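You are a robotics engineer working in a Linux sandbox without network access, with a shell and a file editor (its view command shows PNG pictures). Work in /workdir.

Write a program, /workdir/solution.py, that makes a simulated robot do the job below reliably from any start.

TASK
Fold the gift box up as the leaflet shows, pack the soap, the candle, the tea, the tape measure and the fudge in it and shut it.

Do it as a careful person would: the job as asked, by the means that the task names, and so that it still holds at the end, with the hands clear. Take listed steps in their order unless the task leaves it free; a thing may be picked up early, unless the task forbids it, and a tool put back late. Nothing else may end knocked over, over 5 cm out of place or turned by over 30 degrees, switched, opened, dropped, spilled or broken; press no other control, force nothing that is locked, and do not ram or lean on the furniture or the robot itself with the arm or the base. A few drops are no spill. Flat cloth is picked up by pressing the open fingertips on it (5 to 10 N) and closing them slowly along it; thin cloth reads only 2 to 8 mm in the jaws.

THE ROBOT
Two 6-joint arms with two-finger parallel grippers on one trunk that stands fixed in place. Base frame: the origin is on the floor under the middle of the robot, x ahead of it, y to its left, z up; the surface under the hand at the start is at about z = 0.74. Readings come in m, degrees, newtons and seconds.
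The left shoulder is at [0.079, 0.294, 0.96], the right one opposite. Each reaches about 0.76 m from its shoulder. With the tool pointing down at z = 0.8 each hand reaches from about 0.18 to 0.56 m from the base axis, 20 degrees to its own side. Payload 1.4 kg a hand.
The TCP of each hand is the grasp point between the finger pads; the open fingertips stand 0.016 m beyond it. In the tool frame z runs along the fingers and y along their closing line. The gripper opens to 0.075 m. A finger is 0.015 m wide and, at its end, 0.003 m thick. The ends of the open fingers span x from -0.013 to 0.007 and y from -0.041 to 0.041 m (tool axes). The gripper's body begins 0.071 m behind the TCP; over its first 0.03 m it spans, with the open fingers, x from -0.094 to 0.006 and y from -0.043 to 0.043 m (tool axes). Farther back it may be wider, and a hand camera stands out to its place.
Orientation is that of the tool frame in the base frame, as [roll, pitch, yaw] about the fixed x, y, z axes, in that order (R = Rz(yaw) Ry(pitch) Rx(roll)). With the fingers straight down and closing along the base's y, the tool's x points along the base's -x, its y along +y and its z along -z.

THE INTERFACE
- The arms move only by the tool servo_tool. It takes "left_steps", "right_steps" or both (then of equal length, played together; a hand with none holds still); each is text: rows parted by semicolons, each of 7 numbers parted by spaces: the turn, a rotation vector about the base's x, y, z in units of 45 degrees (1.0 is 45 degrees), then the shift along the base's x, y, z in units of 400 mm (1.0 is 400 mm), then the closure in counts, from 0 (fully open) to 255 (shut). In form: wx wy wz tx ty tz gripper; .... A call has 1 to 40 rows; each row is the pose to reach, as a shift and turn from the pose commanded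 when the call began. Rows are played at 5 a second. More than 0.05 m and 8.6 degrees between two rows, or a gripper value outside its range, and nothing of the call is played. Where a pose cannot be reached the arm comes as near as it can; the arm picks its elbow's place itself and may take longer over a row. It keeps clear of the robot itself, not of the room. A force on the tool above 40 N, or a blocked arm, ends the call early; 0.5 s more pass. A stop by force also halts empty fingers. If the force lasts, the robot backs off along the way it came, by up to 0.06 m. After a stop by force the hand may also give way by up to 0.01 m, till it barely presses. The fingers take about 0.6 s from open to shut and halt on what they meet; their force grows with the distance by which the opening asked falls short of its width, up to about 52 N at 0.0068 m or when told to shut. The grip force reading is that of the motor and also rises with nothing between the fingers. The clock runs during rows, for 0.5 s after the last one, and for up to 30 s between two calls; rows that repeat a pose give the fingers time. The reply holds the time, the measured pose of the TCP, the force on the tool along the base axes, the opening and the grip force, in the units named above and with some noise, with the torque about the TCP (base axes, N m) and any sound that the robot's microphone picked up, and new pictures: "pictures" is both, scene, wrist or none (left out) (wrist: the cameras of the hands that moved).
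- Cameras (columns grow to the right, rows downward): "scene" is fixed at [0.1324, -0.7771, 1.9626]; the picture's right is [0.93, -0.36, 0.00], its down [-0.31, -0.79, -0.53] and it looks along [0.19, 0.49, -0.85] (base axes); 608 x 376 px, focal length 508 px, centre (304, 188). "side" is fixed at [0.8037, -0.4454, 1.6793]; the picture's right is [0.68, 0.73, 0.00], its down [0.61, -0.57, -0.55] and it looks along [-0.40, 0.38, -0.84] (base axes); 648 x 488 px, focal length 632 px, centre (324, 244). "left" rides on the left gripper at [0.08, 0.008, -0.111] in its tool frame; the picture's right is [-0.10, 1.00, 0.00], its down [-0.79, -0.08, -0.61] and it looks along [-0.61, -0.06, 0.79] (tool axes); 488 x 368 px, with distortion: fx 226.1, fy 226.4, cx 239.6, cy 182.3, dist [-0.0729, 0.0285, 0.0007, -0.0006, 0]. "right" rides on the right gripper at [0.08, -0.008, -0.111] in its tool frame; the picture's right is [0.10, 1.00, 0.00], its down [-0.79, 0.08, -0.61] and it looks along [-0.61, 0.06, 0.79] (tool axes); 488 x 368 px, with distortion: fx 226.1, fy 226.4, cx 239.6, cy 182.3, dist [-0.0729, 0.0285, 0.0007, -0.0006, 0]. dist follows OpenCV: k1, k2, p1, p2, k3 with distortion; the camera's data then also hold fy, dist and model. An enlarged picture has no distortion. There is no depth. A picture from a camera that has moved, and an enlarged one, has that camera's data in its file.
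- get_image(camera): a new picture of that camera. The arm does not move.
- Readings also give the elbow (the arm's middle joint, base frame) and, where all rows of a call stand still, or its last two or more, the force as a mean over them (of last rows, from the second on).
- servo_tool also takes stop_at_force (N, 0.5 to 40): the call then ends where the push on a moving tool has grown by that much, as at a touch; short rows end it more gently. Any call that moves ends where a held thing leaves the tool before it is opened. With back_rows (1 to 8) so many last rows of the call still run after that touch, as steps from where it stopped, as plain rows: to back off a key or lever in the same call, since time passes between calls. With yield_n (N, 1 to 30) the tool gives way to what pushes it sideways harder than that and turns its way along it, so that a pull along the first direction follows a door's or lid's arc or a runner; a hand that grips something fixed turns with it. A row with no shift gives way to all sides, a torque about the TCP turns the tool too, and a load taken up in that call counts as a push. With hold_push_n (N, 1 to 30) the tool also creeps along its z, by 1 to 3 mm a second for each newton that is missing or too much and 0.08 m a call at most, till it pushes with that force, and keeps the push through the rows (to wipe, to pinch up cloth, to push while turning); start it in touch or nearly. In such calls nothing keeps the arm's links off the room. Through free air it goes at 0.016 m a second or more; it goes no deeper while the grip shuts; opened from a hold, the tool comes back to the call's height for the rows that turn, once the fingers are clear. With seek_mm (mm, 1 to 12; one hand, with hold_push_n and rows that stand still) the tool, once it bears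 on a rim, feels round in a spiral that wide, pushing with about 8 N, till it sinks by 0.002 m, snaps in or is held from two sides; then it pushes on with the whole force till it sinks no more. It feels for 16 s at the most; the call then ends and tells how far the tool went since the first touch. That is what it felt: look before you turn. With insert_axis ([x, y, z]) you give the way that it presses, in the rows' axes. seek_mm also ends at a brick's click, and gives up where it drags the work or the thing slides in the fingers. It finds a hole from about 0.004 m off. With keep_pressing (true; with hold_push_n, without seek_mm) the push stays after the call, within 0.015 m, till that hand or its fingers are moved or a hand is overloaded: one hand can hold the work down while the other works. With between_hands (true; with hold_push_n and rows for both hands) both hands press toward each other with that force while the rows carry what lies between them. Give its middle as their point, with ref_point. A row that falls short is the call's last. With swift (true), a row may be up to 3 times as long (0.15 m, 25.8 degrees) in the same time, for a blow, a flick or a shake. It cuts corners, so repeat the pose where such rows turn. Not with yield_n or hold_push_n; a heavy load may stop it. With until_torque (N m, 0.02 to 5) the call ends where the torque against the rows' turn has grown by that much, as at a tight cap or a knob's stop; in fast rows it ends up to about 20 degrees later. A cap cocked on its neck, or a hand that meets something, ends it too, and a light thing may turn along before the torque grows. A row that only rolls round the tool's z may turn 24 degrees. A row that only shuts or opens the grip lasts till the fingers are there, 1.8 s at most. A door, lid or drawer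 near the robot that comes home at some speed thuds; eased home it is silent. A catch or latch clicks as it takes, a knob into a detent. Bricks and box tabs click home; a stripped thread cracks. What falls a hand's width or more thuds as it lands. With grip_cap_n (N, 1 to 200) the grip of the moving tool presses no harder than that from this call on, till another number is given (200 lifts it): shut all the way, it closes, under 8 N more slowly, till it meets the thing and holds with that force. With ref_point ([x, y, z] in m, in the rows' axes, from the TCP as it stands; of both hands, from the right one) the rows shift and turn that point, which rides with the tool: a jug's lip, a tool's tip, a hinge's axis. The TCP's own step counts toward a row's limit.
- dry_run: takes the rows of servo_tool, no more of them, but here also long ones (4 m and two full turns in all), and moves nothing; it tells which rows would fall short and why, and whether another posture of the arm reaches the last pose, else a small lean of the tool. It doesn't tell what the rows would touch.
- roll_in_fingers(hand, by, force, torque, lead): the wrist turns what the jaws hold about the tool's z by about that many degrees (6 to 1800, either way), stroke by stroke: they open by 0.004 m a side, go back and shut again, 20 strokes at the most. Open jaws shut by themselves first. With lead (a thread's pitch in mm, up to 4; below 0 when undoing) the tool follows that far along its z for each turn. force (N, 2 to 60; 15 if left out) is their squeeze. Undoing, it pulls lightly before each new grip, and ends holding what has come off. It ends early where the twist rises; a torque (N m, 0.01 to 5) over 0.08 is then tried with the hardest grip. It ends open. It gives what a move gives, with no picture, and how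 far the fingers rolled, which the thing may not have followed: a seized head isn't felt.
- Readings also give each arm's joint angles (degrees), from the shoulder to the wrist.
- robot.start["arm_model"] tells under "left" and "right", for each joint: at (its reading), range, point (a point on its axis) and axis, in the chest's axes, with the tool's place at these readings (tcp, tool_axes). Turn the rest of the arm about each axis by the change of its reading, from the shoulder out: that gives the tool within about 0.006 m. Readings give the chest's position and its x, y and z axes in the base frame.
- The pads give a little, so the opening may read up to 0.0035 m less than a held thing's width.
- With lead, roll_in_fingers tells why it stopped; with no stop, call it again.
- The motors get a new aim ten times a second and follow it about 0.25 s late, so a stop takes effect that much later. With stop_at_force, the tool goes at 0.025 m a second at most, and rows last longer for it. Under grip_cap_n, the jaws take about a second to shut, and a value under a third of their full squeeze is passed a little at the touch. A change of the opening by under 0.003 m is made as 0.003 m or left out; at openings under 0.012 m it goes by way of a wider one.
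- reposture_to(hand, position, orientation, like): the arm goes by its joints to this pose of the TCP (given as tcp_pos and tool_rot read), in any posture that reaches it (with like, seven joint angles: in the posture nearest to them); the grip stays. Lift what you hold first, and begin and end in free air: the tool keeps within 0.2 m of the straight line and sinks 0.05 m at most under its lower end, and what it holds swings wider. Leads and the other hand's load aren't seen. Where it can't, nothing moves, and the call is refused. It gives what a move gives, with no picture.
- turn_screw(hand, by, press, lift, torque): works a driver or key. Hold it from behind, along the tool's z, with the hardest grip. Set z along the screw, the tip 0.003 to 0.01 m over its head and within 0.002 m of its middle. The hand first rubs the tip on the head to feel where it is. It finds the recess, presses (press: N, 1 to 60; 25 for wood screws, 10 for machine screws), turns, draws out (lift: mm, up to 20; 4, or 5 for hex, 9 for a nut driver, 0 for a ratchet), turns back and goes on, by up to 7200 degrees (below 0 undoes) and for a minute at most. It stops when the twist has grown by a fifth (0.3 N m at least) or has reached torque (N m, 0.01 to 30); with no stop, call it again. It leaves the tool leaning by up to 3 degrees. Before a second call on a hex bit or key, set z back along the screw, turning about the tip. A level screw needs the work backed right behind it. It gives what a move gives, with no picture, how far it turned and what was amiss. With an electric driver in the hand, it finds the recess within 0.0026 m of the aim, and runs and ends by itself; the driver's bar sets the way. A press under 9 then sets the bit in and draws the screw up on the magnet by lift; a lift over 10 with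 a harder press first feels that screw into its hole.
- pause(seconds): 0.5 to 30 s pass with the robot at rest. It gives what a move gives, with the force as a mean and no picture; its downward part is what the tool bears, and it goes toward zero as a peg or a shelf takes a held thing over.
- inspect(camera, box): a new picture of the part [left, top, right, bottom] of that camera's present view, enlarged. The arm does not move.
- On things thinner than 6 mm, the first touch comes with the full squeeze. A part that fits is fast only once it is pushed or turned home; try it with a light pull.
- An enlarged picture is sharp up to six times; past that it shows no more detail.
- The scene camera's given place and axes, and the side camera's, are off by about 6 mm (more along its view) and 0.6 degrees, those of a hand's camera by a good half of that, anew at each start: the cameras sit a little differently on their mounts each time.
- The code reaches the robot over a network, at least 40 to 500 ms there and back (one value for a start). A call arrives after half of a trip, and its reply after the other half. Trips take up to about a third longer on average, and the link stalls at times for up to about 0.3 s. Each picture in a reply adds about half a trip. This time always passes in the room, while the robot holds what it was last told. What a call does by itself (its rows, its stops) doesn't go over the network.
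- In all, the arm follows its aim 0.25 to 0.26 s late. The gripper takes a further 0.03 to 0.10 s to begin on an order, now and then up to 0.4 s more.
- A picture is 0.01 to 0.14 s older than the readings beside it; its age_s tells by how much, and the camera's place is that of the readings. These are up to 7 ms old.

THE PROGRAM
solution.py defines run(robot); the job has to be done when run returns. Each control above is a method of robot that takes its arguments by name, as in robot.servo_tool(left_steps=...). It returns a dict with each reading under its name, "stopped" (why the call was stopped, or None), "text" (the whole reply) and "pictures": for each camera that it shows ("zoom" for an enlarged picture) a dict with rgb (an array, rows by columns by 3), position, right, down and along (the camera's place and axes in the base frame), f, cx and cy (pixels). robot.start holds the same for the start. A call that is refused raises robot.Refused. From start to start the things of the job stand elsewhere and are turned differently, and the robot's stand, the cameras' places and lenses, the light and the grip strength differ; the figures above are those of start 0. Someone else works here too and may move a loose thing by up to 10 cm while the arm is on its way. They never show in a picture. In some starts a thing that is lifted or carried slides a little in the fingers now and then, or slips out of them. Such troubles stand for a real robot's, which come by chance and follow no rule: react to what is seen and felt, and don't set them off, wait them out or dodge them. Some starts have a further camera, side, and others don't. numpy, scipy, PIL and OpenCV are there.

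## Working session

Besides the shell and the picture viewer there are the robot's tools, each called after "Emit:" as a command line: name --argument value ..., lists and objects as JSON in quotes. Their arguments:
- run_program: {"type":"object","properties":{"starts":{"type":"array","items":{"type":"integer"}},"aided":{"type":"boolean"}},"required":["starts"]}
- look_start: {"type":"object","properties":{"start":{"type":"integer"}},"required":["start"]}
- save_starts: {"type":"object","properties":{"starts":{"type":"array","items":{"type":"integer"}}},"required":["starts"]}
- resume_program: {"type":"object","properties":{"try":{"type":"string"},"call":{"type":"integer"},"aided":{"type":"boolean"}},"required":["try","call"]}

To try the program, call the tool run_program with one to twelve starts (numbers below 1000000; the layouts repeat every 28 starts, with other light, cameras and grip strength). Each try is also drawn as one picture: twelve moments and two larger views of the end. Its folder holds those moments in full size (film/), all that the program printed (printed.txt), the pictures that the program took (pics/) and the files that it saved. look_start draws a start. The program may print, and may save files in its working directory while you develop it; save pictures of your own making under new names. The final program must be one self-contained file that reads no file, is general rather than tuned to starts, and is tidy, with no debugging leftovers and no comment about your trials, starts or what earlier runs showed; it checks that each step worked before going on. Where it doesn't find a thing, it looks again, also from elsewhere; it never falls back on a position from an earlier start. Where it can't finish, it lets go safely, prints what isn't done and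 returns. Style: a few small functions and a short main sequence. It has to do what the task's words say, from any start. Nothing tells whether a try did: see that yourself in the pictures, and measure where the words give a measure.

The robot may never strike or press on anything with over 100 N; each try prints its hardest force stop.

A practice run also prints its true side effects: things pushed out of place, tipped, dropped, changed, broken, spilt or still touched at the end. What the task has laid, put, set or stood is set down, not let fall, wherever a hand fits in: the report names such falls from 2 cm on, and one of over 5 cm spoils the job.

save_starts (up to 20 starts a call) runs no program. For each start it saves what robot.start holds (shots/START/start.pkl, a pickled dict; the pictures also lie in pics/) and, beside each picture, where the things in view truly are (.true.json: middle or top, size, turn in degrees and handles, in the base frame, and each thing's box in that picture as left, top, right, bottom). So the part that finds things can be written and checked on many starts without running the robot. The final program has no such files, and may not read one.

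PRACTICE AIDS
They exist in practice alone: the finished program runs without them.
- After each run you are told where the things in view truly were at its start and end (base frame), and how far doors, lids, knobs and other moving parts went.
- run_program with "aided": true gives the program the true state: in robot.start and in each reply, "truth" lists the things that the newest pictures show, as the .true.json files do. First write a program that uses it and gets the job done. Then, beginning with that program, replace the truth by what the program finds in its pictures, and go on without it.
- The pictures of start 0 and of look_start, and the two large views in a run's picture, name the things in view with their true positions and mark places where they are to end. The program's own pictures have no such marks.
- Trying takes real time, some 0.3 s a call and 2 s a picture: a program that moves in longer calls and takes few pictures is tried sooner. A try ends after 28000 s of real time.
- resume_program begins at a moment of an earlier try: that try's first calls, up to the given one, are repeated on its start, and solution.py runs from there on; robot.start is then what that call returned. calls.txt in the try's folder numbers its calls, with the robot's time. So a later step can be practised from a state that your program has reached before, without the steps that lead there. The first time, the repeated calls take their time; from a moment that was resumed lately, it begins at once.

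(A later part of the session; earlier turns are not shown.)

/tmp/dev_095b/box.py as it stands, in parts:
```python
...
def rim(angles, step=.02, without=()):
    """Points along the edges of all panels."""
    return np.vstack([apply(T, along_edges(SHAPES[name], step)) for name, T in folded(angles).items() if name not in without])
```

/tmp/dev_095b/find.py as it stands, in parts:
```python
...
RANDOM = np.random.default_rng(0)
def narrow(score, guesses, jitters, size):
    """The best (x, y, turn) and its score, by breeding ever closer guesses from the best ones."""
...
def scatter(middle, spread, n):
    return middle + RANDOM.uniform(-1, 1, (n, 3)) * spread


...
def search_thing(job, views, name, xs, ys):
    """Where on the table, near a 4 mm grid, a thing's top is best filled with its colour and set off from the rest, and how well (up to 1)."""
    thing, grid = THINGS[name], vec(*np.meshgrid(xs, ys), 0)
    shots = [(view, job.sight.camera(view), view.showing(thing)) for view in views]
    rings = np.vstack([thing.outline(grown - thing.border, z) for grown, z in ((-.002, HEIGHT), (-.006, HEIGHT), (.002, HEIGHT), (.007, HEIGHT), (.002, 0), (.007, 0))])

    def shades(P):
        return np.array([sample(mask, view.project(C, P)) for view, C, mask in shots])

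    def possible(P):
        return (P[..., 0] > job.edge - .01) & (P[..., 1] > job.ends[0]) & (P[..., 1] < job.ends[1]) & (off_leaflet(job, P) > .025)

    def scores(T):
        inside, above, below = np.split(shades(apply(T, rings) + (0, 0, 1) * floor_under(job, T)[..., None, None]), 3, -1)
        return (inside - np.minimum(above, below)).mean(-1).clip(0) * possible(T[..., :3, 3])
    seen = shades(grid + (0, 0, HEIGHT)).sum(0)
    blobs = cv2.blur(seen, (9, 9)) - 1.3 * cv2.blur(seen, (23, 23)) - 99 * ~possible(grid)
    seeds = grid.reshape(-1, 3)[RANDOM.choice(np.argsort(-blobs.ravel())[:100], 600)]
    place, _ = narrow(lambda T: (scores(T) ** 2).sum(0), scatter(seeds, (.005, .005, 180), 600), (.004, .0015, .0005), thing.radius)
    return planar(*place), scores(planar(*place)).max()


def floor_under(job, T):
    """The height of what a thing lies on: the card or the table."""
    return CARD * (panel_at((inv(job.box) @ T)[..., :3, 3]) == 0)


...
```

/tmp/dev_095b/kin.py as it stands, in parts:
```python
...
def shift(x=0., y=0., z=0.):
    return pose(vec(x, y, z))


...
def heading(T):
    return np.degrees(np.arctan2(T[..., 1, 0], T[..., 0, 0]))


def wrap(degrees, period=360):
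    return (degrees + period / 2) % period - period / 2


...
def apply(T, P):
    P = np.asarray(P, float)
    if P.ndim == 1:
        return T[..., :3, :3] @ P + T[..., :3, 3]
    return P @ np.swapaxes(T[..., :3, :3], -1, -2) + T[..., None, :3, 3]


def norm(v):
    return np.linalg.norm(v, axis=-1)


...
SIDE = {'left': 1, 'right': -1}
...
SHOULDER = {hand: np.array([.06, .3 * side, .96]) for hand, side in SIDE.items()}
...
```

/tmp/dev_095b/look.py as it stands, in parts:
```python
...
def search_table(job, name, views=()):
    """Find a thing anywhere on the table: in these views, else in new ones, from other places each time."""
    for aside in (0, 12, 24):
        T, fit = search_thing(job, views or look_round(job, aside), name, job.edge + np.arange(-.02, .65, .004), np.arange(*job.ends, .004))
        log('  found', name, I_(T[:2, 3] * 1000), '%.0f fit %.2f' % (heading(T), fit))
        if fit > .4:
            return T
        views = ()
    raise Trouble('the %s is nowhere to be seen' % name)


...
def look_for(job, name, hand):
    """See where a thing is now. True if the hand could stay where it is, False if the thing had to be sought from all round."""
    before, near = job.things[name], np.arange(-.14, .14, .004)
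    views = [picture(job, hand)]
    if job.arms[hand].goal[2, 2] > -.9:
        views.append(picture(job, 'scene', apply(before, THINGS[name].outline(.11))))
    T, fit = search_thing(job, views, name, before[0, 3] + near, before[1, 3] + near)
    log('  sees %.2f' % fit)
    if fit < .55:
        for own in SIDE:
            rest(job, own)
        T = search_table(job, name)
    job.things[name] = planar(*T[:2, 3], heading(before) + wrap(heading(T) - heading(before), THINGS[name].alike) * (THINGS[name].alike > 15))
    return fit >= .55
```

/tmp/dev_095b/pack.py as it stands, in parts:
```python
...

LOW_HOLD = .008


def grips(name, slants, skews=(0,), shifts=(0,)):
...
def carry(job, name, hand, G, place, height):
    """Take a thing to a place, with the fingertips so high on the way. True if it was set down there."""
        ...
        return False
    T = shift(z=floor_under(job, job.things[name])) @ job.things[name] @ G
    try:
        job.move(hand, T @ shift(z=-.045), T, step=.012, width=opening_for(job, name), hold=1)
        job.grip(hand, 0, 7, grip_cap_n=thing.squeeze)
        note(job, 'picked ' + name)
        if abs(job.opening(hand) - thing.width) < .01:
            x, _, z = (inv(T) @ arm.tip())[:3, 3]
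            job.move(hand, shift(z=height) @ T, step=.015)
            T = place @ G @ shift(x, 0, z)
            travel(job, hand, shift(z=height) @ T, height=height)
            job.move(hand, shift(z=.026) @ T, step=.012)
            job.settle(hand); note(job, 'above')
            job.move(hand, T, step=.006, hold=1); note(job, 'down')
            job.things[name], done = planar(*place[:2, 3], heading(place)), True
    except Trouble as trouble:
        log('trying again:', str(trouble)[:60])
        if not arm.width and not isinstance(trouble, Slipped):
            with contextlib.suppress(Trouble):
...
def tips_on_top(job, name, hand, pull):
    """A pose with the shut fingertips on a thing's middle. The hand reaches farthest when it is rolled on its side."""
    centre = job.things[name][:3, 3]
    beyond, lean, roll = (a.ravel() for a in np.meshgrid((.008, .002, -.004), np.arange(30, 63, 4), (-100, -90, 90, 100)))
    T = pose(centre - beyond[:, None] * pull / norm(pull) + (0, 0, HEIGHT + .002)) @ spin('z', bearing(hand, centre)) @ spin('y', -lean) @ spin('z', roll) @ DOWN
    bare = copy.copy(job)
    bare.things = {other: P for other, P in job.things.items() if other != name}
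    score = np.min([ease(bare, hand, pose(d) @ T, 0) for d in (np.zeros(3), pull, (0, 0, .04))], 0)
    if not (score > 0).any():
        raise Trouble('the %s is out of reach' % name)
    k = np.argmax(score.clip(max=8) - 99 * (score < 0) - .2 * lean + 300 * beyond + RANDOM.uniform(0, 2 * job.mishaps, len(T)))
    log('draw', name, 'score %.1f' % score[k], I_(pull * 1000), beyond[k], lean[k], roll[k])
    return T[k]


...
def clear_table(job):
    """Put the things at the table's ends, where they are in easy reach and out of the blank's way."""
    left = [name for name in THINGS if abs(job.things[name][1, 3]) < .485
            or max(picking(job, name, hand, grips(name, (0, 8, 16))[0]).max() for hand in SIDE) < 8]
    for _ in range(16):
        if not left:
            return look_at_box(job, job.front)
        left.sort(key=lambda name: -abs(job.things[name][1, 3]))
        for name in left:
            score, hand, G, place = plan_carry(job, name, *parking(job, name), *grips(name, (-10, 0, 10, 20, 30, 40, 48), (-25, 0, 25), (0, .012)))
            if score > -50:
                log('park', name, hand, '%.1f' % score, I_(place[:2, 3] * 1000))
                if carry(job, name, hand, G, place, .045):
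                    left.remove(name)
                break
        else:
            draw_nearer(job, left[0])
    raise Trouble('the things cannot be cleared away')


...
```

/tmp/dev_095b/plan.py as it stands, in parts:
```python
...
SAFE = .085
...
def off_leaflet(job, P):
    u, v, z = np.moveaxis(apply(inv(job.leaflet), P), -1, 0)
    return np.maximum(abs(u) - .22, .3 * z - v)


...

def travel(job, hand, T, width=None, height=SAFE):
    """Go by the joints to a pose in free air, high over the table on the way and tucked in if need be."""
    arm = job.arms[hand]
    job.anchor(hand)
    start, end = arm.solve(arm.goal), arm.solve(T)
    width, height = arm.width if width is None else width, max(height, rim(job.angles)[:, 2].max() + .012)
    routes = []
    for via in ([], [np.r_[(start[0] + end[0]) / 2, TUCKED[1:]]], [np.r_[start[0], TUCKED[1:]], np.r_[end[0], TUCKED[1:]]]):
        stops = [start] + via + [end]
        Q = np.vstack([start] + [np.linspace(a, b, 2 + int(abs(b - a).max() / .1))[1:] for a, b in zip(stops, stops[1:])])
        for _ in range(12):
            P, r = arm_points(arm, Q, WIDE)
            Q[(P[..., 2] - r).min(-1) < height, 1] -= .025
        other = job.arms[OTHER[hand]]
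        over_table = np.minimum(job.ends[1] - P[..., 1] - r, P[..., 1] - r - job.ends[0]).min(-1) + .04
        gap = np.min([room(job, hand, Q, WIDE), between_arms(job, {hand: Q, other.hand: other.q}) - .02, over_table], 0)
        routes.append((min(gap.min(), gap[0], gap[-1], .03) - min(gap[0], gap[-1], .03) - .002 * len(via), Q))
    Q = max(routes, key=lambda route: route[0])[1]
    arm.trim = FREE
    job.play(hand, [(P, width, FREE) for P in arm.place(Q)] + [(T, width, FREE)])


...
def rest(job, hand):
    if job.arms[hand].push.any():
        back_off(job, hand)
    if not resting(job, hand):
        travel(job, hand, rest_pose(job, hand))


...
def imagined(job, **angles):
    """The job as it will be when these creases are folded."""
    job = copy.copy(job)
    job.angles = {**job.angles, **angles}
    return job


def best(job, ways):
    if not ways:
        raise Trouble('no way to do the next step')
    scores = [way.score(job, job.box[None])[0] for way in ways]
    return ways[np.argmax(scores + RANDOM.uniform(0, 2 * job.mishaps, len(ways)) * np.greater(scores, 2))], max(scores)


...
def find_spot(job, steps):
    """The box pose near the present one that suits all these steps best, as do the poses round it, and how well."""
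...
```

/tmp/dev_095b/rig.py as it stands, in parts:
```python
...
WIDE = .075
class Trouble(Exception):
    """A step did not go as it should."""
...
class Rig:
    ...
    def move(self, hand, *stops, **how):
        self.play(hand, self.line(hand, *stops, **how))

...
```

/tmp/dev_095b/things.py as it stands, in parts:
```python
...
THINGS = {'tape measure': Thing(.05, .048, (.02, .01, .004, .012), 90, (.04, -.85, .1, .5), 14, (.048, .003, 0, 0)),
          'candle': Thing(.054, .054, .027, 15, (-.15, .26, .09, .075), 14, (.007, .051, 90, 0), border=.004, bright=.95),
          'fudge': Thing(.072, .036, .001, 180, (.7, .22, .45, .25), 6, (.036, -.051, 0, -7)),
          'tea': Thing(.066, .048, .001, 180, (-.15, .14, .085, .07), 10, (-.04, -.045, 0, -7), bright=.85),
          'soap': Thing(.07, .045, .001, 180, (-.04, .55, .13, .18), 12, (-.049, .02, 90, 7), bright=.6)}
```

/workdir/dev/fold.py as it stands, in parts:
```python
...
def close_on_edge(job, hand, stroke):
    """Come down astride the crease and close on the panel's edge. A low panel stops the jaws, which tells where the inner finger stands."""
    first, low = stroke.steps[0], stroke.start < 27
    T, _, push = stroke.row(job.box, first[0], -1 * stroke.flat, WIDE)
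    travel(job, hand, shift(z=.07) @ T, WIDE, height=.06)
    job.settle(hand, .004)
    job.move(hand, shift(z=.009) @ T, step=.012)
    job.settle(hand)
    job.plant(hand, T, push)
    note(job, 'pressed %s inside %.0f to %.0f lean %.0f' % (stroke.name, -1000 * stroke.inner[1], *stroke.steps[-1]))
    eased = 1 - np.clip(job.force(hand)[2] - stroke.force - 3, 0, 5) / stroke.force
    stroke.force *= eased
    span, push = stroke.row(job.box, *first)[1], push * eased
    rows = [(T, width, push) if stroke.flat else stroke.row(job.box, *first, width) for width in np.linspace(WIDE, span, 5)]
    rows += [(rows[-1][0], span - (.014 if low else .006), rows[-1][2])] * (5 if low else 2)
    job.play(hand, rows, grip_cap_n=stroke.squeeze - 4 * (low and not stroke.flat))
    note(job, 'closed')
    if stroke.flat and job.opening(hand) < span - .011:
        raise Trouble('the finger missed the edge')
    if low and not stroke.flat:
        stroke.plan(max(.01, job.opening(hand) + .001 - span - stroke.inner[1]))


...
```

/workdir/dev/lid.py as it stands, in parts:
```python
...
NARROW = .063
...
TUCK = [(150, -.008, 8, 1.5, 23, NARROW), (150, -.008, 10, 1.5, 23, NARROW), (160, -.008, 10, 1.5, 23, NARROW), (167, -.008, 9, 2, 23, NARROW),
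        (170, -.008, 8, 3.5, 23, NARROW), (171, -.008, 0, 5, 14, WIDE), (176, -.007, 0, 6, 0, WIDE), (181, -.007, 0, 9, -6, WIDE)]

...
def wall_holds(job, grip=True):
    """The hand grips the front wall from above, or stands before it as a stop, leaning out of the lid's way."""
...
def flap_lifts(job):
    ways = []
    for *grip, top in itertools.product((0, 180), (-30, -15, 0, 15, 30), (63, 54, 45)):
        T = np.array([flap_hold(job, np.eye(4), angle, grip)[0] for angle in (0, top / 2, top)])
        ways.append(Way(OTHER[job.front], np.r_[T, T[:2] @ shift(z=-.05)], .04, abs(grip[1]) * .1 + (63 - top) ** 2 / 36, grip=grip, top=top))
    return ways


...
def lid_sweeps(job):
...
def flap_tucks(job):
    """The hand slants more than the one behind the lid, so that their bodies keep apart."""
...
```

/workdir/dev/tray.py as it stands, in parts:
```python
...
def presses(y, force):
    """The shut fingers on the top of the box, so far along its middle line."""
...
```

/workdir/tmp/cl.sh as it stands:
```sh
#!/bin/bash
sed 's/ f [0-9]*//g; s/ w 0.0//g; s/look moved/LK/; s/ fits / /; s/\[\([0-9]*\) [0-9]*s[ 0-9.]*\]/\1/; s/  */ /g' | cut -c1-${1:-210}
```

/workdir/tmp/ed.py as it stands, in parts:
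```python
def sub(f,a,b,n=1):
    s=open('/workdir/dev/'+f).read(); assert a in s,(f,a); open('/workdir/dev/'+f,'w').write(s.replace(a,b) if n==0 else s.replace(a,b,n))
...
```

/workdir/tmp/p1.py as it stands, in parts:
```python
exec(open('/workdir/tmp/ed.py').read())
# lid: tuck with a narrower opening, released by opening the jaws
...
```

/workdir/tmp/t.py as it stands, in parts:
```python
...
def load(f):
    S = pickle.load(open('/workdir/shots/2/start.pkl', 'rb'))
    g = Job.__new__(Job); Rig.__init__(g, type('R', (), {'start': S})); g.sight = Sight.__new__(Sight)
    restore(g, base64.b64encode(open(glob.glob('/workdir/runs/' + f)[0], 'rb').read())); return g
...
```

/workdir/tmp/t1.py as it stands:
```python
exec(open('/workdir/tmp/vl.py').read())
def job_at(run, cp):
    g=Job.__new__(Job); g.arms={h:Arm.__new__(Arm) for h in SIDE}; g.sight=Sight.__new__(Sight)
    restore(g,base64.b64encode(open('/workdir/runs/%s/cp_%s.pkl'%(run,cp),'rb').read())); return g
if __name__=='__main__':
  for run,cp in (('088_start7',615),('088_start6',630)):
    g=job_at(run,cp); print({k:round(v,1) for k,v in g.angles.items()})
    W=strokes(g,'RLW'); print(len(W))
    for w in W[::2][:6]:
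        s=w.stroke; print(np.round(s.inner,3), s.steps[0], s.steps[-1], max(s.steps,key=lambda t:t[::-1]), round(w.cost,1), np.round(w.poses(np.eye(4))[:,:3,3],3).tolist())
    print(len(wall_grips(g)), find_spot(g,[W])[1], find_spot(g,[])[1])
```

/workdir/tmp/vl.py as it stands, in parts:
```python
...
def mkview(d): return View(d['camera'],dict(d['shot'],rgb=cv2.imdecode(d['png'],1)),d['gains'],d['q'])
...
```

View /workdir/tmp/m.png

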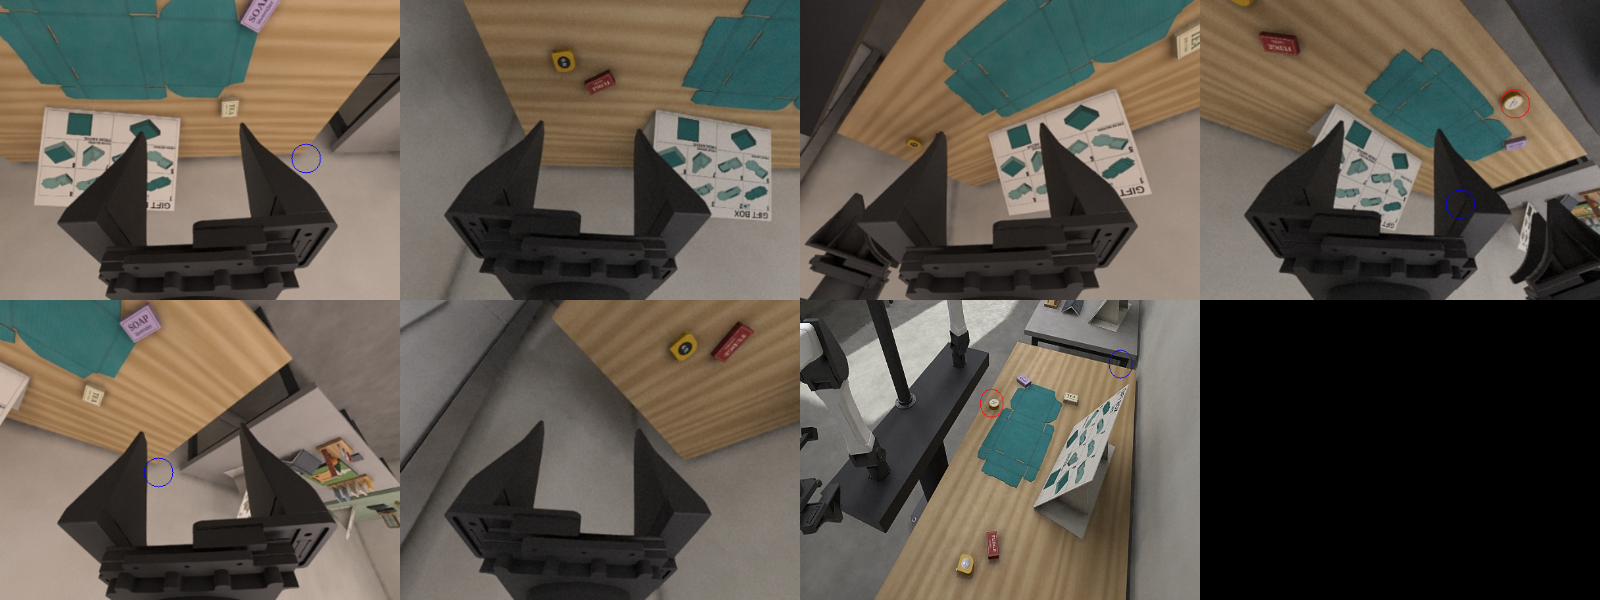

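```bash
cd /workdir && cat > tmp/p2.py <<'EOF'
exec(open('/workdir/tmp/ed.py').read())
sub('find.py', """        return (P[..., 0] > job.edge - .01) & (P[..., 1] > job.ends[0]) & (P[..., 1] < job.ends[1]) & (off_leaflet(job, P) > .025)
""", """        near = np.min([norm((P - shoulder)[..., :2]) for shoulder in SHOULDER.values()], 0) < .72
        return near & (P[..., 0] > job.edge - .01) & (P[..., 1] > job.ends[0]) & (P[..., 1] < job.ends[1]) & (off_leaflet(job, P) > .025)
""")
sub('find.py', """    seeds = grid.reshape(-1, 3)[RANDOM.choice(np.argsort(-blobs.ravel())[:100], 600)]
    place, _ = narrow(lambda T: (scores(T) ** 2).sum(0), scatter(seeds, (.005, .005, 180), 600), (.004, .0015, .0005), thing.radius)""",
"""    peaks = np.where(blobs == -minimum_filter(-blobs, 9), blobs, -99)
    seeds = grid.reshape(-1, 3)[np.r_[RANDOM.choice(np.argsort(-blobs.ravel())[:100], 500), np.argsort(-peaks.ravel())[:6].repeat(50)]]
    place, _ = narrow(lambda T: (scores(T) ** 2).sum(0), scatter(seeds, (.005, .005, 180), 800), (.004, .0015, .0005), thing.radius)""")
sub('pack.py', """        raise Trouble('the %s is out of reach' % name)""", """        job.things[name] = search_table(job, name)
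        raise Trouble('the %s is out of reach' % name)""")
sub('look.py', """    if fit < .55:
        for own in SIDE:
            rest(job, own)
        T = search_table(job, name)""", """    if fit < .55:
        T = search_table(job, name)""")
sub('look.py', """    for aside in (0, 12, 24):
        T, fit""", """    for aside in (0, 12, 24):
        for hand in SIDE:
            rest(job, hand)
        T, fit""")
EOF
python3 tmp/p2.py; cat > tmp/g4.py <<'EOF'
__name__='x'; exec(open('/workdir/tmp/t1.py').read())
import re
for run in sys.argv[1:]:
    txt=open('/workdir/runs/%s/out.txt'%run).read()
    g=job_at(run,int(re.search(r'CHECKPOINT survey (\d+)',txt)[1]))
    V=[mkview(d) for d in load(run)[:7]]; V=[V[6]]+V[:6]
    tr={t['name']:t for d in load(run)[:7] for t in d['truth'] or []}
    out=[]
    for n in THINGS:
        T,fit=search_thing(g,V,n,g.edge+np.arange(-.02,.65,.004),np.arange(*g.ends,.004))
        out.append('%s %.0fmm %.0fdeg %.2f'%(n[:4],1000*norm((T-g.things[n])[:2,3]),wrap(heading(T)-heading(g.things[n]),THINGS[n].alike),fit))
    print(run,out)
EOF
(python3 tmp/g4.py 095_start91 095_start84 095_start85 095_start87 095_start88 095_start90 & python3 tmp/g4.py 095_start92 095_start93 095_start94 095_start97 095_start72 095_start77; wait) 2>&1 | tail -14
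```

```text
Traceback (most recent call last):
  File "/workdir/tmp/g4.py", line 5, in <module>
    g=job_at(run,int(re.search(r'CHECKPOINT survey (\d+)',txt)[1]))
  File "<string>", line 4, in job_at
FileNotFoundError: [Errno 2] No such file or directory: '/workdir/runs/095_start92/cp_38.pkl'
Traceback (most recent call last):
  File "/workdir/tmp/g4.py", line 5, in <module>
    g=job_at(run,int(re.search(r'CHECKPOINT survey (\d+)',txt)[1]))
  File "<string>", line 4, in job_at
FileNotFoundError: [Errno 2] No such file or directory: '/workdir/runs/095_start91/cp_38.pkl'
```

```bash
cd /workdir && cat > tmp/g5.py <<'EOF'
__name__='x'; exec(open('/workdir/tmp/t1.py').read())
import re
for run in sys.argv[1:]:
    txt=open('/workdir/runs/%s/out.txt'%run).read()
    g=job_at(run,int(re.search(r'CHECKPOINT pack (\d+)',txt)[1]))
    S=[wall_holds(g), flap_lifts(g), lid_sweeps(g), flap_tucks(g)]
    spot,sc=find_spot(g,S); here=[round(best(g,w)[1]) for w in S]; g.box=spot
    at=[best(g,w) for w in S]
    g2=imagined(g,BW=47,LID=45); g3=imagined(g,BW=88,LID=90,LF=91)
    print(run,'edge %.2f'%g.edge,here,np.round(spot[:2,3],2),round(heading(spot)),'%.1f'%sc,[round(a[1]) for a in at],at[2][0].grip,at[3][0].grip,'retry',[round(best(g2,w)[1]) for w in (lid_sweeps(g2),wall_holds(g2,False))],'press',round(best(g3,presses(-.055,12))[1]))
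EOF
(python3 tmp/g5.py 095_start84 095_start85 095_start87 095_start88 095_start90 & python3 tmp/g5.py 095_start92 095_start94 095_start97 095_start72 095_start77; wait) 2>&1 | tail -14; for s in 88 94 97 72 85 92; do echo $s $(grep -c 'missed the edge' runs/095_start$s/out.txt) $(grep -c 'LIMIT at' runs/095_start$s/out.txt) $(grep -c 'left the tool;' runs/095_start$s/out.txt) $(grep CHECKPOINT runs/095_start$s/out.txt | awk '{printf "%s=%s ",$2,$3}'); done
```

```text
095_start84 edge 0.21 [18, -4, 19, 20] [ 0.5  -0.01] 172 4.5 [18, 16, 19, 20] (180, 15) (0, -30) retry [20, 18] press 11
095_start85 edge 0.22 [19, -99, -99, 20] [ 0.46 -0.04] 172 4.5 [18, 15, 19, 20] (180, 15) (0, -30) retry [20, 19] press 15
095_start87 edge 0.25 [19, -6, 18, 20] [0.48 0.01] 180 12.0 [19, 17, 19, 20] (180, 15) (0, -30) retry [20, 20] press 18
095_start88 edge 0.26 [19, -9, 10, 20] [ 0.46 -0.01] 172 4.5 [19, 17, 19, 20] (180, 15) (0, -30) retry [20, 19] press 18
095_start90 edge 0.29 [19, -99, -99, 20] [ 0.46 -0.04] 172 11.9 [19, 17, 19, 20] (180, 15) (0, -30) retry [20, 19] press 16
095_start92 edge 0.24 [19, -99, 5, 20] [ 0.47 -0.04] 164 4.5 [18, 15, 20, 20] (180, 0) (0, -30) retry [20, 19] press 12
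095_start94 edge 0.35 [19, 17, 19, 20] [0.53 0.06] 180 4.5 [18, 15, 13, 20] (180, 15) (0, -30) retry [19, 19] press 16
095_start97 edge 0.20 [19, 2, 17, 20] [ 0.39 -0.01] 0 4.5 [20, 16, 19, 16] (0, -15) (180, 30) retry [20, 20] press 20
095_start72 edge 0.16 [19, 1, 19, 20] [ 0.47 -0.04] 180 10.4 [18, 17, 19, 20] (180, 15) (0, -30) retry [20, 20] press 10
095_start77 edge 0.20 [19, -99, 9, 20] [ 0.45 -0.04] 180 12.0 [19, 17, 19, 20] (180, 15) (0, -30) retry [20, 20] press 16
88 22 5 3 survey=38 clear=123 sides=593 ears=669 front=711 wings=862 pack=955 shut=1011
94 4 4 3 survey=38 clear=119 sides=518 ears=597 front=632 wings=795 pack=882 shut=1077
97 7 3 1 survey=38 clear=79 sides=462 ears=538 front=577 wings=813 pack=893 shut=949
72 0 1 1 survey=38 clear=115 sides=313 ears=382 front=426 wings=586 pack=676 shut=838
85 0 2 3 survey=38 clear=131 sides=338 ears=407 front=442 wings=623 pack=721 shut=778
92 0 3 3 survey=38 clear=93 sides=283 ears=362 front=411 wings=602 pack=699
```

```bash
cd /workdir && ls runs/095_start91 | grep cp_ | tr '\n' ' '; sed -i "s/g=job_at(run,int(re.search(r'CHECKPOINT survey (\\\\d+)',txt)\[1\]))/g=job_at(run,min(int(f.split('cp_')[1][:-4]) for f in glob.glob('\/workdir\/runs\/%s\/cp_*'%run)))/" tmp/g4.py && (python3 tmp/g4.py 095_start91 095_start84 095_start85 095_start87 095_start88 095_start90 & python3 tmp/g4.py 095_start92 095_start93 095_start94 095_start97 095_start72 095_start77; wait) 2>&1 | tail -14
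```

```text
cp_107.pkl cp_109.pkl cp_survey.pkl     g=job_at(run,min(int(f.split('cp_')[1][:-4]) for f in glob.glob('/workdir/runs/%s/cp_*'%run)))
                 ~~~^^^^^^^^^^^^^^^^^^^^^^^^^^^^^^^^^^^^^^^^^^^^^^^^^^^^^^^^^^^^^^^^^^^^^^^^^^^^^
  File "/workdir/tmp/g4.py", line 5, in <genexpr>
    g=job_at(run,min(int(f.split('cp_')[1][:-4]) for f in glob.glob('/workdir/runs/%s/cp_*'%run)))
                     ~~~^^^^^^^^^^^^^^^^^^^^^^^^
ValueError: invalid literal for int() with base 10: 'survey'
Traceback (most recent call last):
  File "/workdir/tmp/g4.py", line 5, in <module>
    g=job_at(run,min(int(f.split('cp_')[1][:-4]) for f in glob.glob('/workdir/runs/%s/cp_*'%run)))
                 ~~~^^^^^^^^^^^^^^^^^^^^^^^^^^^^^^^^^^^^^^^^^^^^^^^^^^^^^^^^^^^^^^^^^^^^^^^^^^^^^
  File "/workdir/tmp/g4.py", line 5, in <genexpr>
    g=job_at(run,min(int(f.split('cp_')[1][:-4]) for f in glob.glob('/workdir/runs/%s/cp_*'%run)))
                     ~~~^^^^^^^^^^^^^^^^^^^^^^^^
ValueError: invalid literal for int() with base 10: 'wings'
```

```bash
cd /workdir && sed -n '/CHECKPOINT clear/,/CHECKPOINT sides/p' runs/095_start94/out.txt | tmp/cl.sh 150 | grep -v 'unsure\|^spot\|^lead\|^drag\|skid\|^trying' | sed 's/pressed \(..\) inside/P \1/; s/ lean / L/; s/ err [-0-9,.]*//; s/stopped in row \([0-9]*\) (\(.\)[a-z]* hand)/row \1/; s/; the commanded.*//; s/ \[.*//' | awk '/ LK /{print l " ; LK " $3, $5, $6; l=""; next} {sub(/^ *[0-9]+ /,""); l=l " ; " $0}' | sed 's/| [lr] [-0-9,]* //g' | cut -c1-250 | head -44
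```

```text
 ; CHECKPOINT clear 119 ; LK -28,-3,-7 RFE=0.2(+3.1) 
 ; P RS 12 to 39 L29 RLW=0.9 d -2,-1,4 F 1,-2,27 w 75.0 ;  NOTE 136 row 3: LIMIT at 40 N ; LK -4,-0,0 RS=1.1(-1.1) RFE=0.2(+3.1)
 ; P RS 12 to 39 L29 d -2,-1,4 F 2,-2,27 w 74.9 ; closed d -5,-1,4 F 0,-2,23 w 59.5 ; top RS=34.4 d 10,-3,3 F 5,0,18 w 45.2 ; LK -0,-1,-0 RS=12.1(+0.5) 
 ; P RS 19 to 55 L30 d -2,-3,4 F 1,-2,27 w 74.5 ; closed RS=13.3 d -2,-2,5 F 1,-0,22 w 65.7 ; top RS=54.5 d 0,-4,5 F 4,-0,20 w 58.4 ; LK -0,2,-0 RS=25.0(+0.1) 
 ; P RS 22 to 71 L30 d 0,-4,4 F 1,-1,26 w 74.9 ; closed RS=26.0 d -1,-2,4 F 2,-1,23 w 64.5 ; top RS=68.9 d 1,-4,4 F 4,-2,20 w 53.2 ; LK 0,1,-0 RS=33.3(-0.0) 
 ; P RS 25 to 82 L30 d -1,-3,4 F 1,-1,25 w 74.9 ; closed RS=38.3 d -3,-2,5 F 2,-2,23 w 62.4 ; top RS=85.7 d 0,-2,4 F 4,-2,22 w 47.3 ; LK 0,0,0 RS=42.8(-0.2) 
 ; P RS 30 to 120 L30 d -1,0,5 F 1,-2,27 w 74.7 ; closed RS=49.2 d -4,1,5 F -0,-2,20 w 60.5 ; top RS=118.8 d 3,-1,6 F 5,0,19 w 24.4 ; LK -0,0,-0 RS=62.7(-1.7) 
 ; P RS 42 to 138 L30 d -2,2,4 F 1,-1,26 w 74.9 ; closed RS=67.4 d -4,4,5 F 0,-1,21 w 59.8 ; top RBE=-6.8 RFE=-6.8 RS=138.0 d 3,2,6 F 4,-1,20 w 26.8 ; LK 0,0,0 RS=74.2(-1.8) RFE=-0.2(+0.3)
 ; P RS 51 to 156 L30 d -1,-1,4 F -0,-1,25 w 73.5 ; closed RS=75.2 d -3,2,6 F 2,-1,21 w 61.1 ; top RBE=-18.1 RFE=-17.9 RS=144.8 d 11,-0,8 F 5,-0,21 w 23.4 ; LK -1,0,-0 RS=81.4(-1.9) RFE=-4.2(+1.6)
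 ; P RS 57 to 163 L30 d -1,-4,4 F 0,-1,26 w 73.8 ; closed d -2,-1,4 F 1,-2,21 w 62.5 ; top RBE=-26.1 RFE=-25.8 RS=147.8 d 15,-4,9 F 6,-0,21 w 21.6 ; LK -1,0,-0 RS=85.5(-2.0) RFE=-9.7(+2.5)
 ; P RS 57 to 160 L30 d -0,-4,4 F 1,-1,25 w 74.9 ; closed RS=89.3 d -4,-2,5 F 3,-1,22 w 58.8 ; top RBE=-31.3 RFE=-30.9 RS=149.5 d 12,-3,8 F 5,-0,22 w 23.8 ; LK 0,0,-0 RS=87.6(-2.1) RFE=-12.6(+2.1)
 ; led RS=85.2 d -0,-0,-2 F -1,3,-2 w 2.1 ; LK -2,-0,-0  
 ; P LS 12 to 39 L29 d -0,-0,5 F 0,-1,29 w 74.7 ;  NOTE 251 row 6: LIMIT at 40 N ; LK 2,3,0 LS=1.3(-5.3) 
 ; P LS 12 to 38 L28 d 2,2,5 F -0,0,24 w 74.7 ;  NOTE 261 row 4: LIMIT at 40 N ; LK 5,0,1 LS=1.0(-1.3) 
 ; P LS 12 to 38 L28 d 0,-0,5 F 1,-0,25 w 75.0 ; closed d 5,-1,4 F 2,-2,23 w 59.9 ; top LS=11.1 d -5,2,3 F -5,1,12 w 44.9 ; LK 8,1,1 LS=11.1(-0.9) 
 ; P LS 18 to 63 L38 d 2,0,4 F -0,-1,22 w 74.0 ; closed d 1,1,5 F -2,2,17 w 66.7 ; top LS=54.8 d -2,2,6 F -4,0,13 w 55.0 ; LK 3,0,0 LS=26.7(-1.1) 
 ; P LS 22 to 82 L38 d 2,0,5 F -1,-1,22 w 74.9 ; closed LS=30.3 d -3,0,6 F -0,-0,14 w 53.0 ; LK 7,2,1 LS=27.5(-0.3) 
 ; P LS 23 to 83 L37 d 1,-1,4 F -1,1,24 w 74.9 ; closed LS=29.2 d -1,0,5 F -1,0,13 w 61.2 ; top LS=62.0 d -7,2,6 F -2,-2,19 w 47.8 ; LK 10,3,1 LS=31.1(+13.1)! 
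 ; P LS 31 to 125 L38 d 2,0,5 F -2,-0,25 w 74.7 ; closed LS=36.1 d -4,1,6 F -1,-1,12 w 63.2 ; top LS=77.9 d -12,2,11 F -5,0,20 w 36.8 ; LK 24,2,-0  
 ; P LS 41 to 137 L38 LS=0.0 d -0,1,4 F -1,-0,26 w 75.0 ; closed d -2,3,5 F -0,1,15 w 61.7 ; top LS=12.9 d -3,3,5 F -3,1,19 w 23.7 ; LK -1,1,-0 LS=12.9(+59.6)! LBE=0.4(-9.9)!
 ; P LS 51 to 156 L38 LS=0.0 d -1,3,5 F -0,-1,24 w 75.0 ; closed LS=1.5 d -1,5,6 F -0,-0,14 w 61.7 ; top LS=12.3 d -4,5,6 F -5,-4,19 w 20.9 ; LK 1,4,-1 LS=12.4(+60.9)! LBE=0.4(-11.1)!
 ; P LS 51 to 161 L38 LS=1.2 d -1,2,5 F -0,0,25 w 75.0 ; closed LS=2.5 d -1,3,5 F -0,1,15 w 61.4 ; top LS=12.3 d -5,4,7 F -3,-4,18 w 18.7 ; LK -0,2,-0 LS=12.5(+60.6)! LBE=0.4(-12.2)!
 ; P LS 51 to 161 L38 LS=0.6 d 0,1,4 F -2,0,22 w 74.7 ; closed d 2,2,4 F -1,1,16 w 61.4 ; top LS=12.2 d -2,3,5 F -4,0,20 w 15.6 ; LK 2,2,0 LS=12.3(+60.8)! LBE=0.4(-11.0)!
 ; P LS 51 to 157 L38 LS=1.3 d -1,-1,5 F -1,2,24 w 75.0 ; closed d -0,-1,4 F -1,2,15 w 61.0 ; top LS=12.2 d -4,-1,5 F -4,1,20 w 21.2 ; LK 0,-1,0 LS=12.3(+61.1)! LBE=0.4(-11.9)!
 ; P LS 52 to 161 L38 LS=0.0 d 1,-3,4 F 0,-2,22 w 74.7 ;  NOTE 397 row 4: LIMIT at 40 N ; LK -0,1,-0 LS=12.0(-2.1) FW=0.3(+3.7)
 ; P LS 18 to 62 L38 d 1,2,4 F -1,2,22 w 74.9 ; closed LS=12.8 d 1,2,4 F -1,0,16 w 65.0 ; top LS=56.2 d -1,3,5 F -3,0,22 w 55.4 ; LK 1,0,0 LS=21.8(-3.8) FW=0.2(+4.2)
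 ; P LS 20 to 71 L37 d 0,2,5 F -1,0,23 w 74.9 ; closed LS=23.5 d -4,2,6 F -1,1,14 w 54.7 ; LK 5,1,0 LS=21.9(-2.1) FW=0.1(+5.1)
 ; P LS 20 to 72 L37 d 2,-4,5 F 0,-0,24 w 74.7 ; closed LS=25.2 d -4,-4,5 F -1,1,15 w 54.1 ; LK 4,2,1 LS=21.9(-2.1) FW=0.1(+5.3)
 ; P LS 20 to 72 L37 d 0,3,4 F -0,1,24 w 75.0 ; closed LS=25.2 d -6,4,5 F -1,-1,11 w 53.4 ; LK 5,-0,1 LS=21.9(-1.4) FW=0.0(+5.4)
 ; P LS 20 to 73 L37 d 2,-1,4 F -2,1,24 w 74.7 ; closed d 1,-1,3 F -1,1,14 w 67.3 ; top LS=75.2 d -3,0,4 F -3,-0,19 w 52.3 ; LK -0,0,0 LS=35.4(+1.9) FW=0.0(+5.5)
 ; AGAIN the panel LS does not stay up ; LK 0,0,-0  
 ; P LS 25 to 127 L38 d 2,0,5 F 0,0,26 w 74.7 ; closed LS=39.7 d 3,1,5 F -0,0,20 w 62.1 ; top LS=126.3 d -4,3,8 F -2,-4,21 w 18.3 ; LK -1,-1,-0 LS=67.2(+2.8) LBE=0.5(+3.3)
 ; P LS 49 to 150 L38 d 0,2,5 F -1,-3,28 w 74.5 ; closed LS=73.0 d 3,2,5 F -1,0,18 w 60.7 ;  NOTE 483 row 24: the held thing left the tool ; top LBE=-6.5 LFE=-6.3 LS=136.3 d 0,0,0 F -1,1,3 w 22.2 ; LK 2,0,0 LS=76.7(+2.7) LFE=-3.1(+1.0)
 ; P LS 57 to 163 L30 d 0,2,5 F 0,-1,27 w 74.9 ; closed LS=83.2 d 2,3,5 F -0,1,20 w 60.1 ; top LBE=-27.9 LFE=-27.7 LS=148.5 d -8,5,14 F -2,0,18 w 20.8 ; LK -1,0,-0 LS=84.9(+2.0) LFE=-10.6(+8.5)!
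 ; P RS 57 to 163 L30 d -1,-1,4 F 0,-1,26 w 74.6 ; closed RS=86.1 d -4,-3,3 F 2,-1,28 w 59.5 ; top RBE=-44.0 RFE=-43.6 RS=153.0 d 6,0,12 F 1,2,19 w 21.5 ; LK -2,-1,0 RS=89.9(-3.0) RBE=-22.8(+0.1)
```

```bash
cd /workdir && sed -i "s/g=job_at(run,min(.*$/g=job_at(run,'survey')/" tmp/g4.py && (python3 tmp/g4.py 095_start91 095_start84 095_start85 095_start87 095_start88 095_start90 & python3 tmp/g4.py 095_start92 095_start93 095_start94 095_start97 095_start72 095_start77; wait) 2>&1 | tail -14; python3 - <<'EOF'
import re,glob,collections
import numpy as np
for f in sorted(glob.glob('/workdir/runs/095_*/out.txt')):
    L=open(f).read().split('\n'); R=collections.defaultdict(list)
    for a,b in zip(L,L[1:]):
        m=re.search(r'pressed (.S) inside (\d+) to (\d+) .*\| ([lr]) \S+ d \S+ F \S+,\S+,(\S+) w',a); n=re.search(r'closed .*F \S+,\S+,(\S+) w (\S+) f (\d+)',b)
        if m and n and 17<int(m[2])<33: R[m[4]].append('%s:%s>%s/%s'%(m[2],m[5],n[1],n[3]))
    print(f[18:29],{k:' '.join(v[:6]) for k,v in R.items()})
EOF
```

```text
095_start92 ['tape 1mm -4deg 0.89', 'cand 0mm 2deg 0.76', 'fudg 0mm 1deg 0.91', 'tea 0mm -0deg 0.88', 'soap 0mm 0deg 0.85']
095_start93 ['tape 1mm -0deg 0.78', 'cand 0mm -7deg 0.61', 'fudg 0mm 0deg 0.91', 'tea 0mm -0deg 0.88', 'soap 0mm 1deg 0.91']
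095_start94 ['tape 1mm -9deg 0.91', 'cand 0mm -3deg 0.62', 'fudg 0mm 1deg 0.87', 'tea 0mm -0deg 0.90', 'soap 0mm 1deg 0.92']
095_start97 ['tape 0mm -1deg 0.88', 'cand 0mm -0deg 0.70', 'fudg 0mm 0deg 0.92', 'tea 0mm 0deg 0.91', 'soap 0mm 0deg 0.82']
095_start72 ['tape 0mm 0deg 0.94', 'cand 0mm 3deg 0.72', 'fudg 0mm -0deg 0.75', 'tea 0mm 0deg 0.90', 'soap 0mm 0deg 0.94']
095_start77 ['tape 0mm -2deg 0.88', 'cand 0mm -0deg 0.66', 'fudg 0mm 1deg 0.86', 'tea 0mm 0deg 0.86', 'soap 0mm 0deg 0.90']
095_start91 ['tape 1mm 7deg 0.89', 'cand 777mm 4deg 0.61', 'fudg 0mm 0deg 0.88', 'tea 0mm 1deg 0.82', 'soap 0mm -0deg 0.94']
095_start84 ['tape 1mm 2deg 0.70', 'cand 0mm 1deg 0.72', 'fudg 0mm -1deg 0.83', 'tea 0mm 0deg 0.87', 'soap 0mm -1deg 0.83']
095_start85 ['tape 1mm 2deg 0.80', 'cand 0mm 2deg 0.78', 'fudg 0mm -0deg 0.91', 'tea 0mm 0deg 0.90', 'soap 0mm -0deg 0.76']
095_start87 ['tape 0mm -2deg 0.91', 'cand 0mm 1deg 0.70', 'fudg 0mm 0deg 0.79', 'tea 0mm -0deg 0.90', 'soap 0mm 1deg 0.79']
095_start88 ['tape 1mm -3deg 0.92', 'cand 0mm -5deg 0.81', 'fudg 0mm 0deg 0.85', 'tea 0mm -1deg 0.88', 'soap 0mm -1deg 0.87']
095_start90 ['tape 0mm 1deg 0.89', 'cand 0mm -3deg 0.69', 'fudg 0mm 2deg 0.85', 'tea 0mm -1deg 0.77', 'soap 0mm -0deg 0.90']
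start72/out {'l': '19:25>17/13 24:23>16/8 30:24>16/3 20:25>24/11 23:25>24/13 26:29>23/11'}
start77/out {'l': '19:25>24/11 23:28>24/9 27:26>23/3 18:26>19/12 20:25>18/9 24:25>19/12'}
start84/out {'l': '18:24>16/14 21:26>17/12 24:26>18/11 26:26>19/10 19:24>22/14 21:25>22/12', 'r': '29:28>18/5'}
start85/out {'r': '19:26>24/14 23:25>19/9 31:24>19/2 19:28>20/12 24:27>19/8 30:27>20/2'}
start87/out {'l': '18:25>19/8 18:26>18/10 21:25>18/6 21:26>17/6 21:25>19/5 21:26>18/6'}
start88/out {'l': '19:28>22/12 24:26>23/9 30:26>22/1 18:25>13/2 18:24>14/5 18:24>15/10'}
start90/out {'r': '19:26>24/9 23:25>23/10 30:24>22/2 18:26>19/10 22:25>17/8 22:26>19/9'}
start91/out {}
start92/out {'l': '19:26>24/15 22:27>24/12 26:25>24/6 19:26>20/14 23:26>21/10 31:26>18/3'}
start93/out {'l': '19:27>26/11 22:28>23/11 24:26>25/0 25:27>25/12 28:27>25/3 19:24>18/9'}
start94/out {'l': '19:27>22/11 22:26>23/9 25:25>23/6 30:27>20/3 18:22>17/9 22:22>14/5'}
start97/out {'r': '18:22>20/12 21:23>19/9 23:24>19/9 26:24>17/3 18:26>20/10 20:26>19/7'}
```

```bash
cd /workdir && cat > tmp/p3.py <<'EOF'
exec(open('/workdir/tmp/ed.py').read())
sub('fold.py', "span - (.014 if low else .006), rows[-1][2])]", "span - (.014 if stroke.flat else .008 if low else .006), rows[-1][2])]")
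EOF
python3 tmp/p3.py; sed -i 's/^MAXCALLS *= *[0-9]*/MAXCALLS = 1020/' dev/dbg.py; grep -n MAXCALLS dev/dbg.py | head -3; python3 mk.py && cat tmp/simall.sh && tmp/simall.sh 068_start5 092_start58 2>&1 | tail -30 | cut -c1-200
```

```text
6:_N = [0]; MAXCALLS = 1080
63:            if _N[0] > MAXCALLS: raise RuntimeError('too many calls')
#!/bin/bash
printf '%s\n' "$@" | OMP_NUM_THREADS=1 OPENBLAS_NUM_THREADS=1 xargs -P 2 -I{} sh -c 'python3 tmp/sim.py {} > /tmp/sim_{}.txt 2>&1'
for r in "$@"; do echo "$r $(grep -o 'edge [0-9.]*' runs/$r/out.txt | head -1): drags $(grep -c '^drag' /tmp/sim_$r.txt) leads $(grep -c '^lead' /tmp/sim_$r.txt) draws $(grep -c '^draw' /tmp/sim_$r.txt) leeway $(grep -c '!!' /tmp/sim_$r.txt) cpu $(grep '^==' /tmp/sim_$r.txt | awk '{s+=$5} END {print s}') $(grep '^==' /tmp/sim_$r.txt | tail -1) $(grep 'TROUBLE\|Error' /tmp/sim_$r.txt | head -1)"; done
068_start5 edge 0.300: drags 0 leads 6 draws 2 leeway 0 cpu 42 == shut 1716s cpu 3 
092_start58 edge 0.344: drags 1 leads 5 draws 1 leeway 0 cpu 34 == shut 1638s cpu 1 
```

```bash
cd /workdir && python3 - <<'EOF'
import re,glob
tot={'clear':0,'pack':0}; 
for f in sorted(glob.glob('/workdir/runs/0[6-9]*/out.txt')):
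    L=open(f).read().split('\n'); stage='clear'; k=0
    for i,a in enumerate(L):
        if 'CHECKPOINT' in a and a.split()[1] in('clear','sides','wings','front','ears'): stage='pack'
        if ' picked ' in a:
            tot[stage]+=1; k+=1
            nxt=' '.join(L[i+1:i+4]).split('sees')[0]
            if 'left the tool' in nxt: print(f[14:26],stage,'carry',k,a[:34],re.search(r'NOTE (\d+) stopped in row (\d+)',nxt).groups(), 'above' in nxt)
print(tot)
EOF
tail -15 runs/095_start91/printed.txt | cut -c1-200
```

```text
084_start7/o clear carry 1 [42 98s] picked soap  | l -112,343 ('44', '22') False
088_start0/o clear carry 4 [83 224s] picked fudge  | r -190,2 ('84', '4') False
088_start0/o clear carry 5 [92 243s] picked fudge  | r -188,2 ('93', '4') False
088_start13/ pack carry 9 [807 1862s] picked soap  | l 112,5 ('808', '5') False
092_start76/ pack carry 8 [684 1761s] picked fudge  | r 122, ('686', '9') False
095_start77/ clear carry 2 [56 152s] picked tape measure  | r ('58', '18') False
095_start77/ clear carry 4 [81 207s] picked soap  | l -9,-288 ('82', '4') False
095_start85/ pack carry 8 [645 1524s] picked candle  | l 305 ('646', '5') False
095_start91/ clear carry 4 [84 192s] picked fudge  | r 82,-41 ('86', '8') False
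095_start94/ clear carry 4 [84 180s] picked tape measure  | r ('85', '4') False
{'clear': 390, 'pack': 136}
```

```bash
cd /workdir && cat > tmp/p4.py <<'EOF'
exec(open('/workdir/tmp/ed.py').read())
sub('lid.py', "(170, -.008, 8, 3.5, 23, NARROW), (171, -.008, 0, 5, 14, WIDE)", "(169, -.008, 8, 3.5, 21, NARROW), (171, -.008, 0, 5, 12, WIDE)")
sub('plan.py', '''def travel(job, hand, T, width=None, height=SAFE):
    """Go by the joints to a pose in free air, high over the table on the way and tucked in if need be."""
    arm = job.arms[hand]''', '''def travel(job, hand, T, width=None, height=SAFE, low=1.):
    """Go by the joints to a pose in free air, tucked in if need be: so high over the table, or so low where the box is not near."""
    arm, card = job.arms[hand], apply(job.box, rim(job.angles))''')
sub('plan.py', "max(height, rim(job.angles)[:, 2].max() + .012)", "max(height, card[:, 2].max() + .012)")
sub('plan.py', """            Q[(P[..., 2] - r).min(-1) < height, 1] -= .025""", """            far = norm(P[:, :1, :2] - card[:, :2]).min(-1) > .11
            Q[(P[..., 2] - r).min(-1) < np.where(far, min(low, height), height), 1] -= .025""")
sub('pack.py', """            job.move(hand, shift(z=height) @ T, step=.015)
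""", """            job.move(hand, shift(z=height if floor_under(job, T) else LOW_CARRY - .004) @ T, step=.015)
""")
sub('pack.py', "travel(job, hand, shift(z=height) @ T, height=height)", "travel(job, hand, shift(z=height) @ T, height=height, low=LOW_CARRY)")
sub('pack.py', "LOW_HOLD = .008\n", "LOW_HOLD = .008\nLOW_CARRY = .045\n")
sub('pack.py', "if carry(job, name, hand, G, place, .045):", "if carry(job, name, hand, G, place, LOW_CARRY - .004):")
sub('pack.py', "if carry(job, name, hand, G, place, LOW_CARRY - .004):", "if carry(job, name, hand, G, place, LOW_CARRY):")
sub('pack.py', "LOW_CARRY - .004) @ T", "LOW_CARRY) @ T")
EOF
python3 tmp/p4.py; sed -i 's/MAXCALLS = 1080/MAXCALLS = 1020/' dev/dbg.py; grep -n "travel(" dev/look.py dev/slide.py | cut -c1-150; grep -n "job.box = \|\.box\b" dev/look.py | head -5; python3 mk.py && tmp/simall.sh 068_start5 092_start58 2>&1 | tail -30 | cut -c1-200
```

```text
dev/look.py:102:                travel(job, hand, T)
dev/slide.py:45:        travel(job, hand, shift(z=.07) @ poses[hand][0], 0)
dev/slide.py:75:    travel(job, hand, T[0, 1], way.width, height=.075)
42:    job.box = planar(*sight.x[BOX])
50:    p = apply(job.box, BALANCE) + RANDOM.uniform((-.3, -.35, .085), (.1, .35, .17), (n, 3))
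53:    uv = view.project(T @ inv(TIP) @ job.sight.mounts[hand], apply(job.box, rim(job.angles))[panel_at(rim(job.angles) * 1.04) < 0])
107:    calibrate(job, picture(job, 'scene', apply(job.box, rim(job.angles))))
110:    job.square = 180 if abs(heading(job.box)) > 90 else 0
068_start5 edge 0.300: drags 0 leads 6 draws 2 leeway 0 cpu 41 == shut 1715s cpu 3 
092_start58 edge 0.344: drags 1 leads 5 draws 1 leeway 0 cpu 34 == shut 1638s cpu 1 
```

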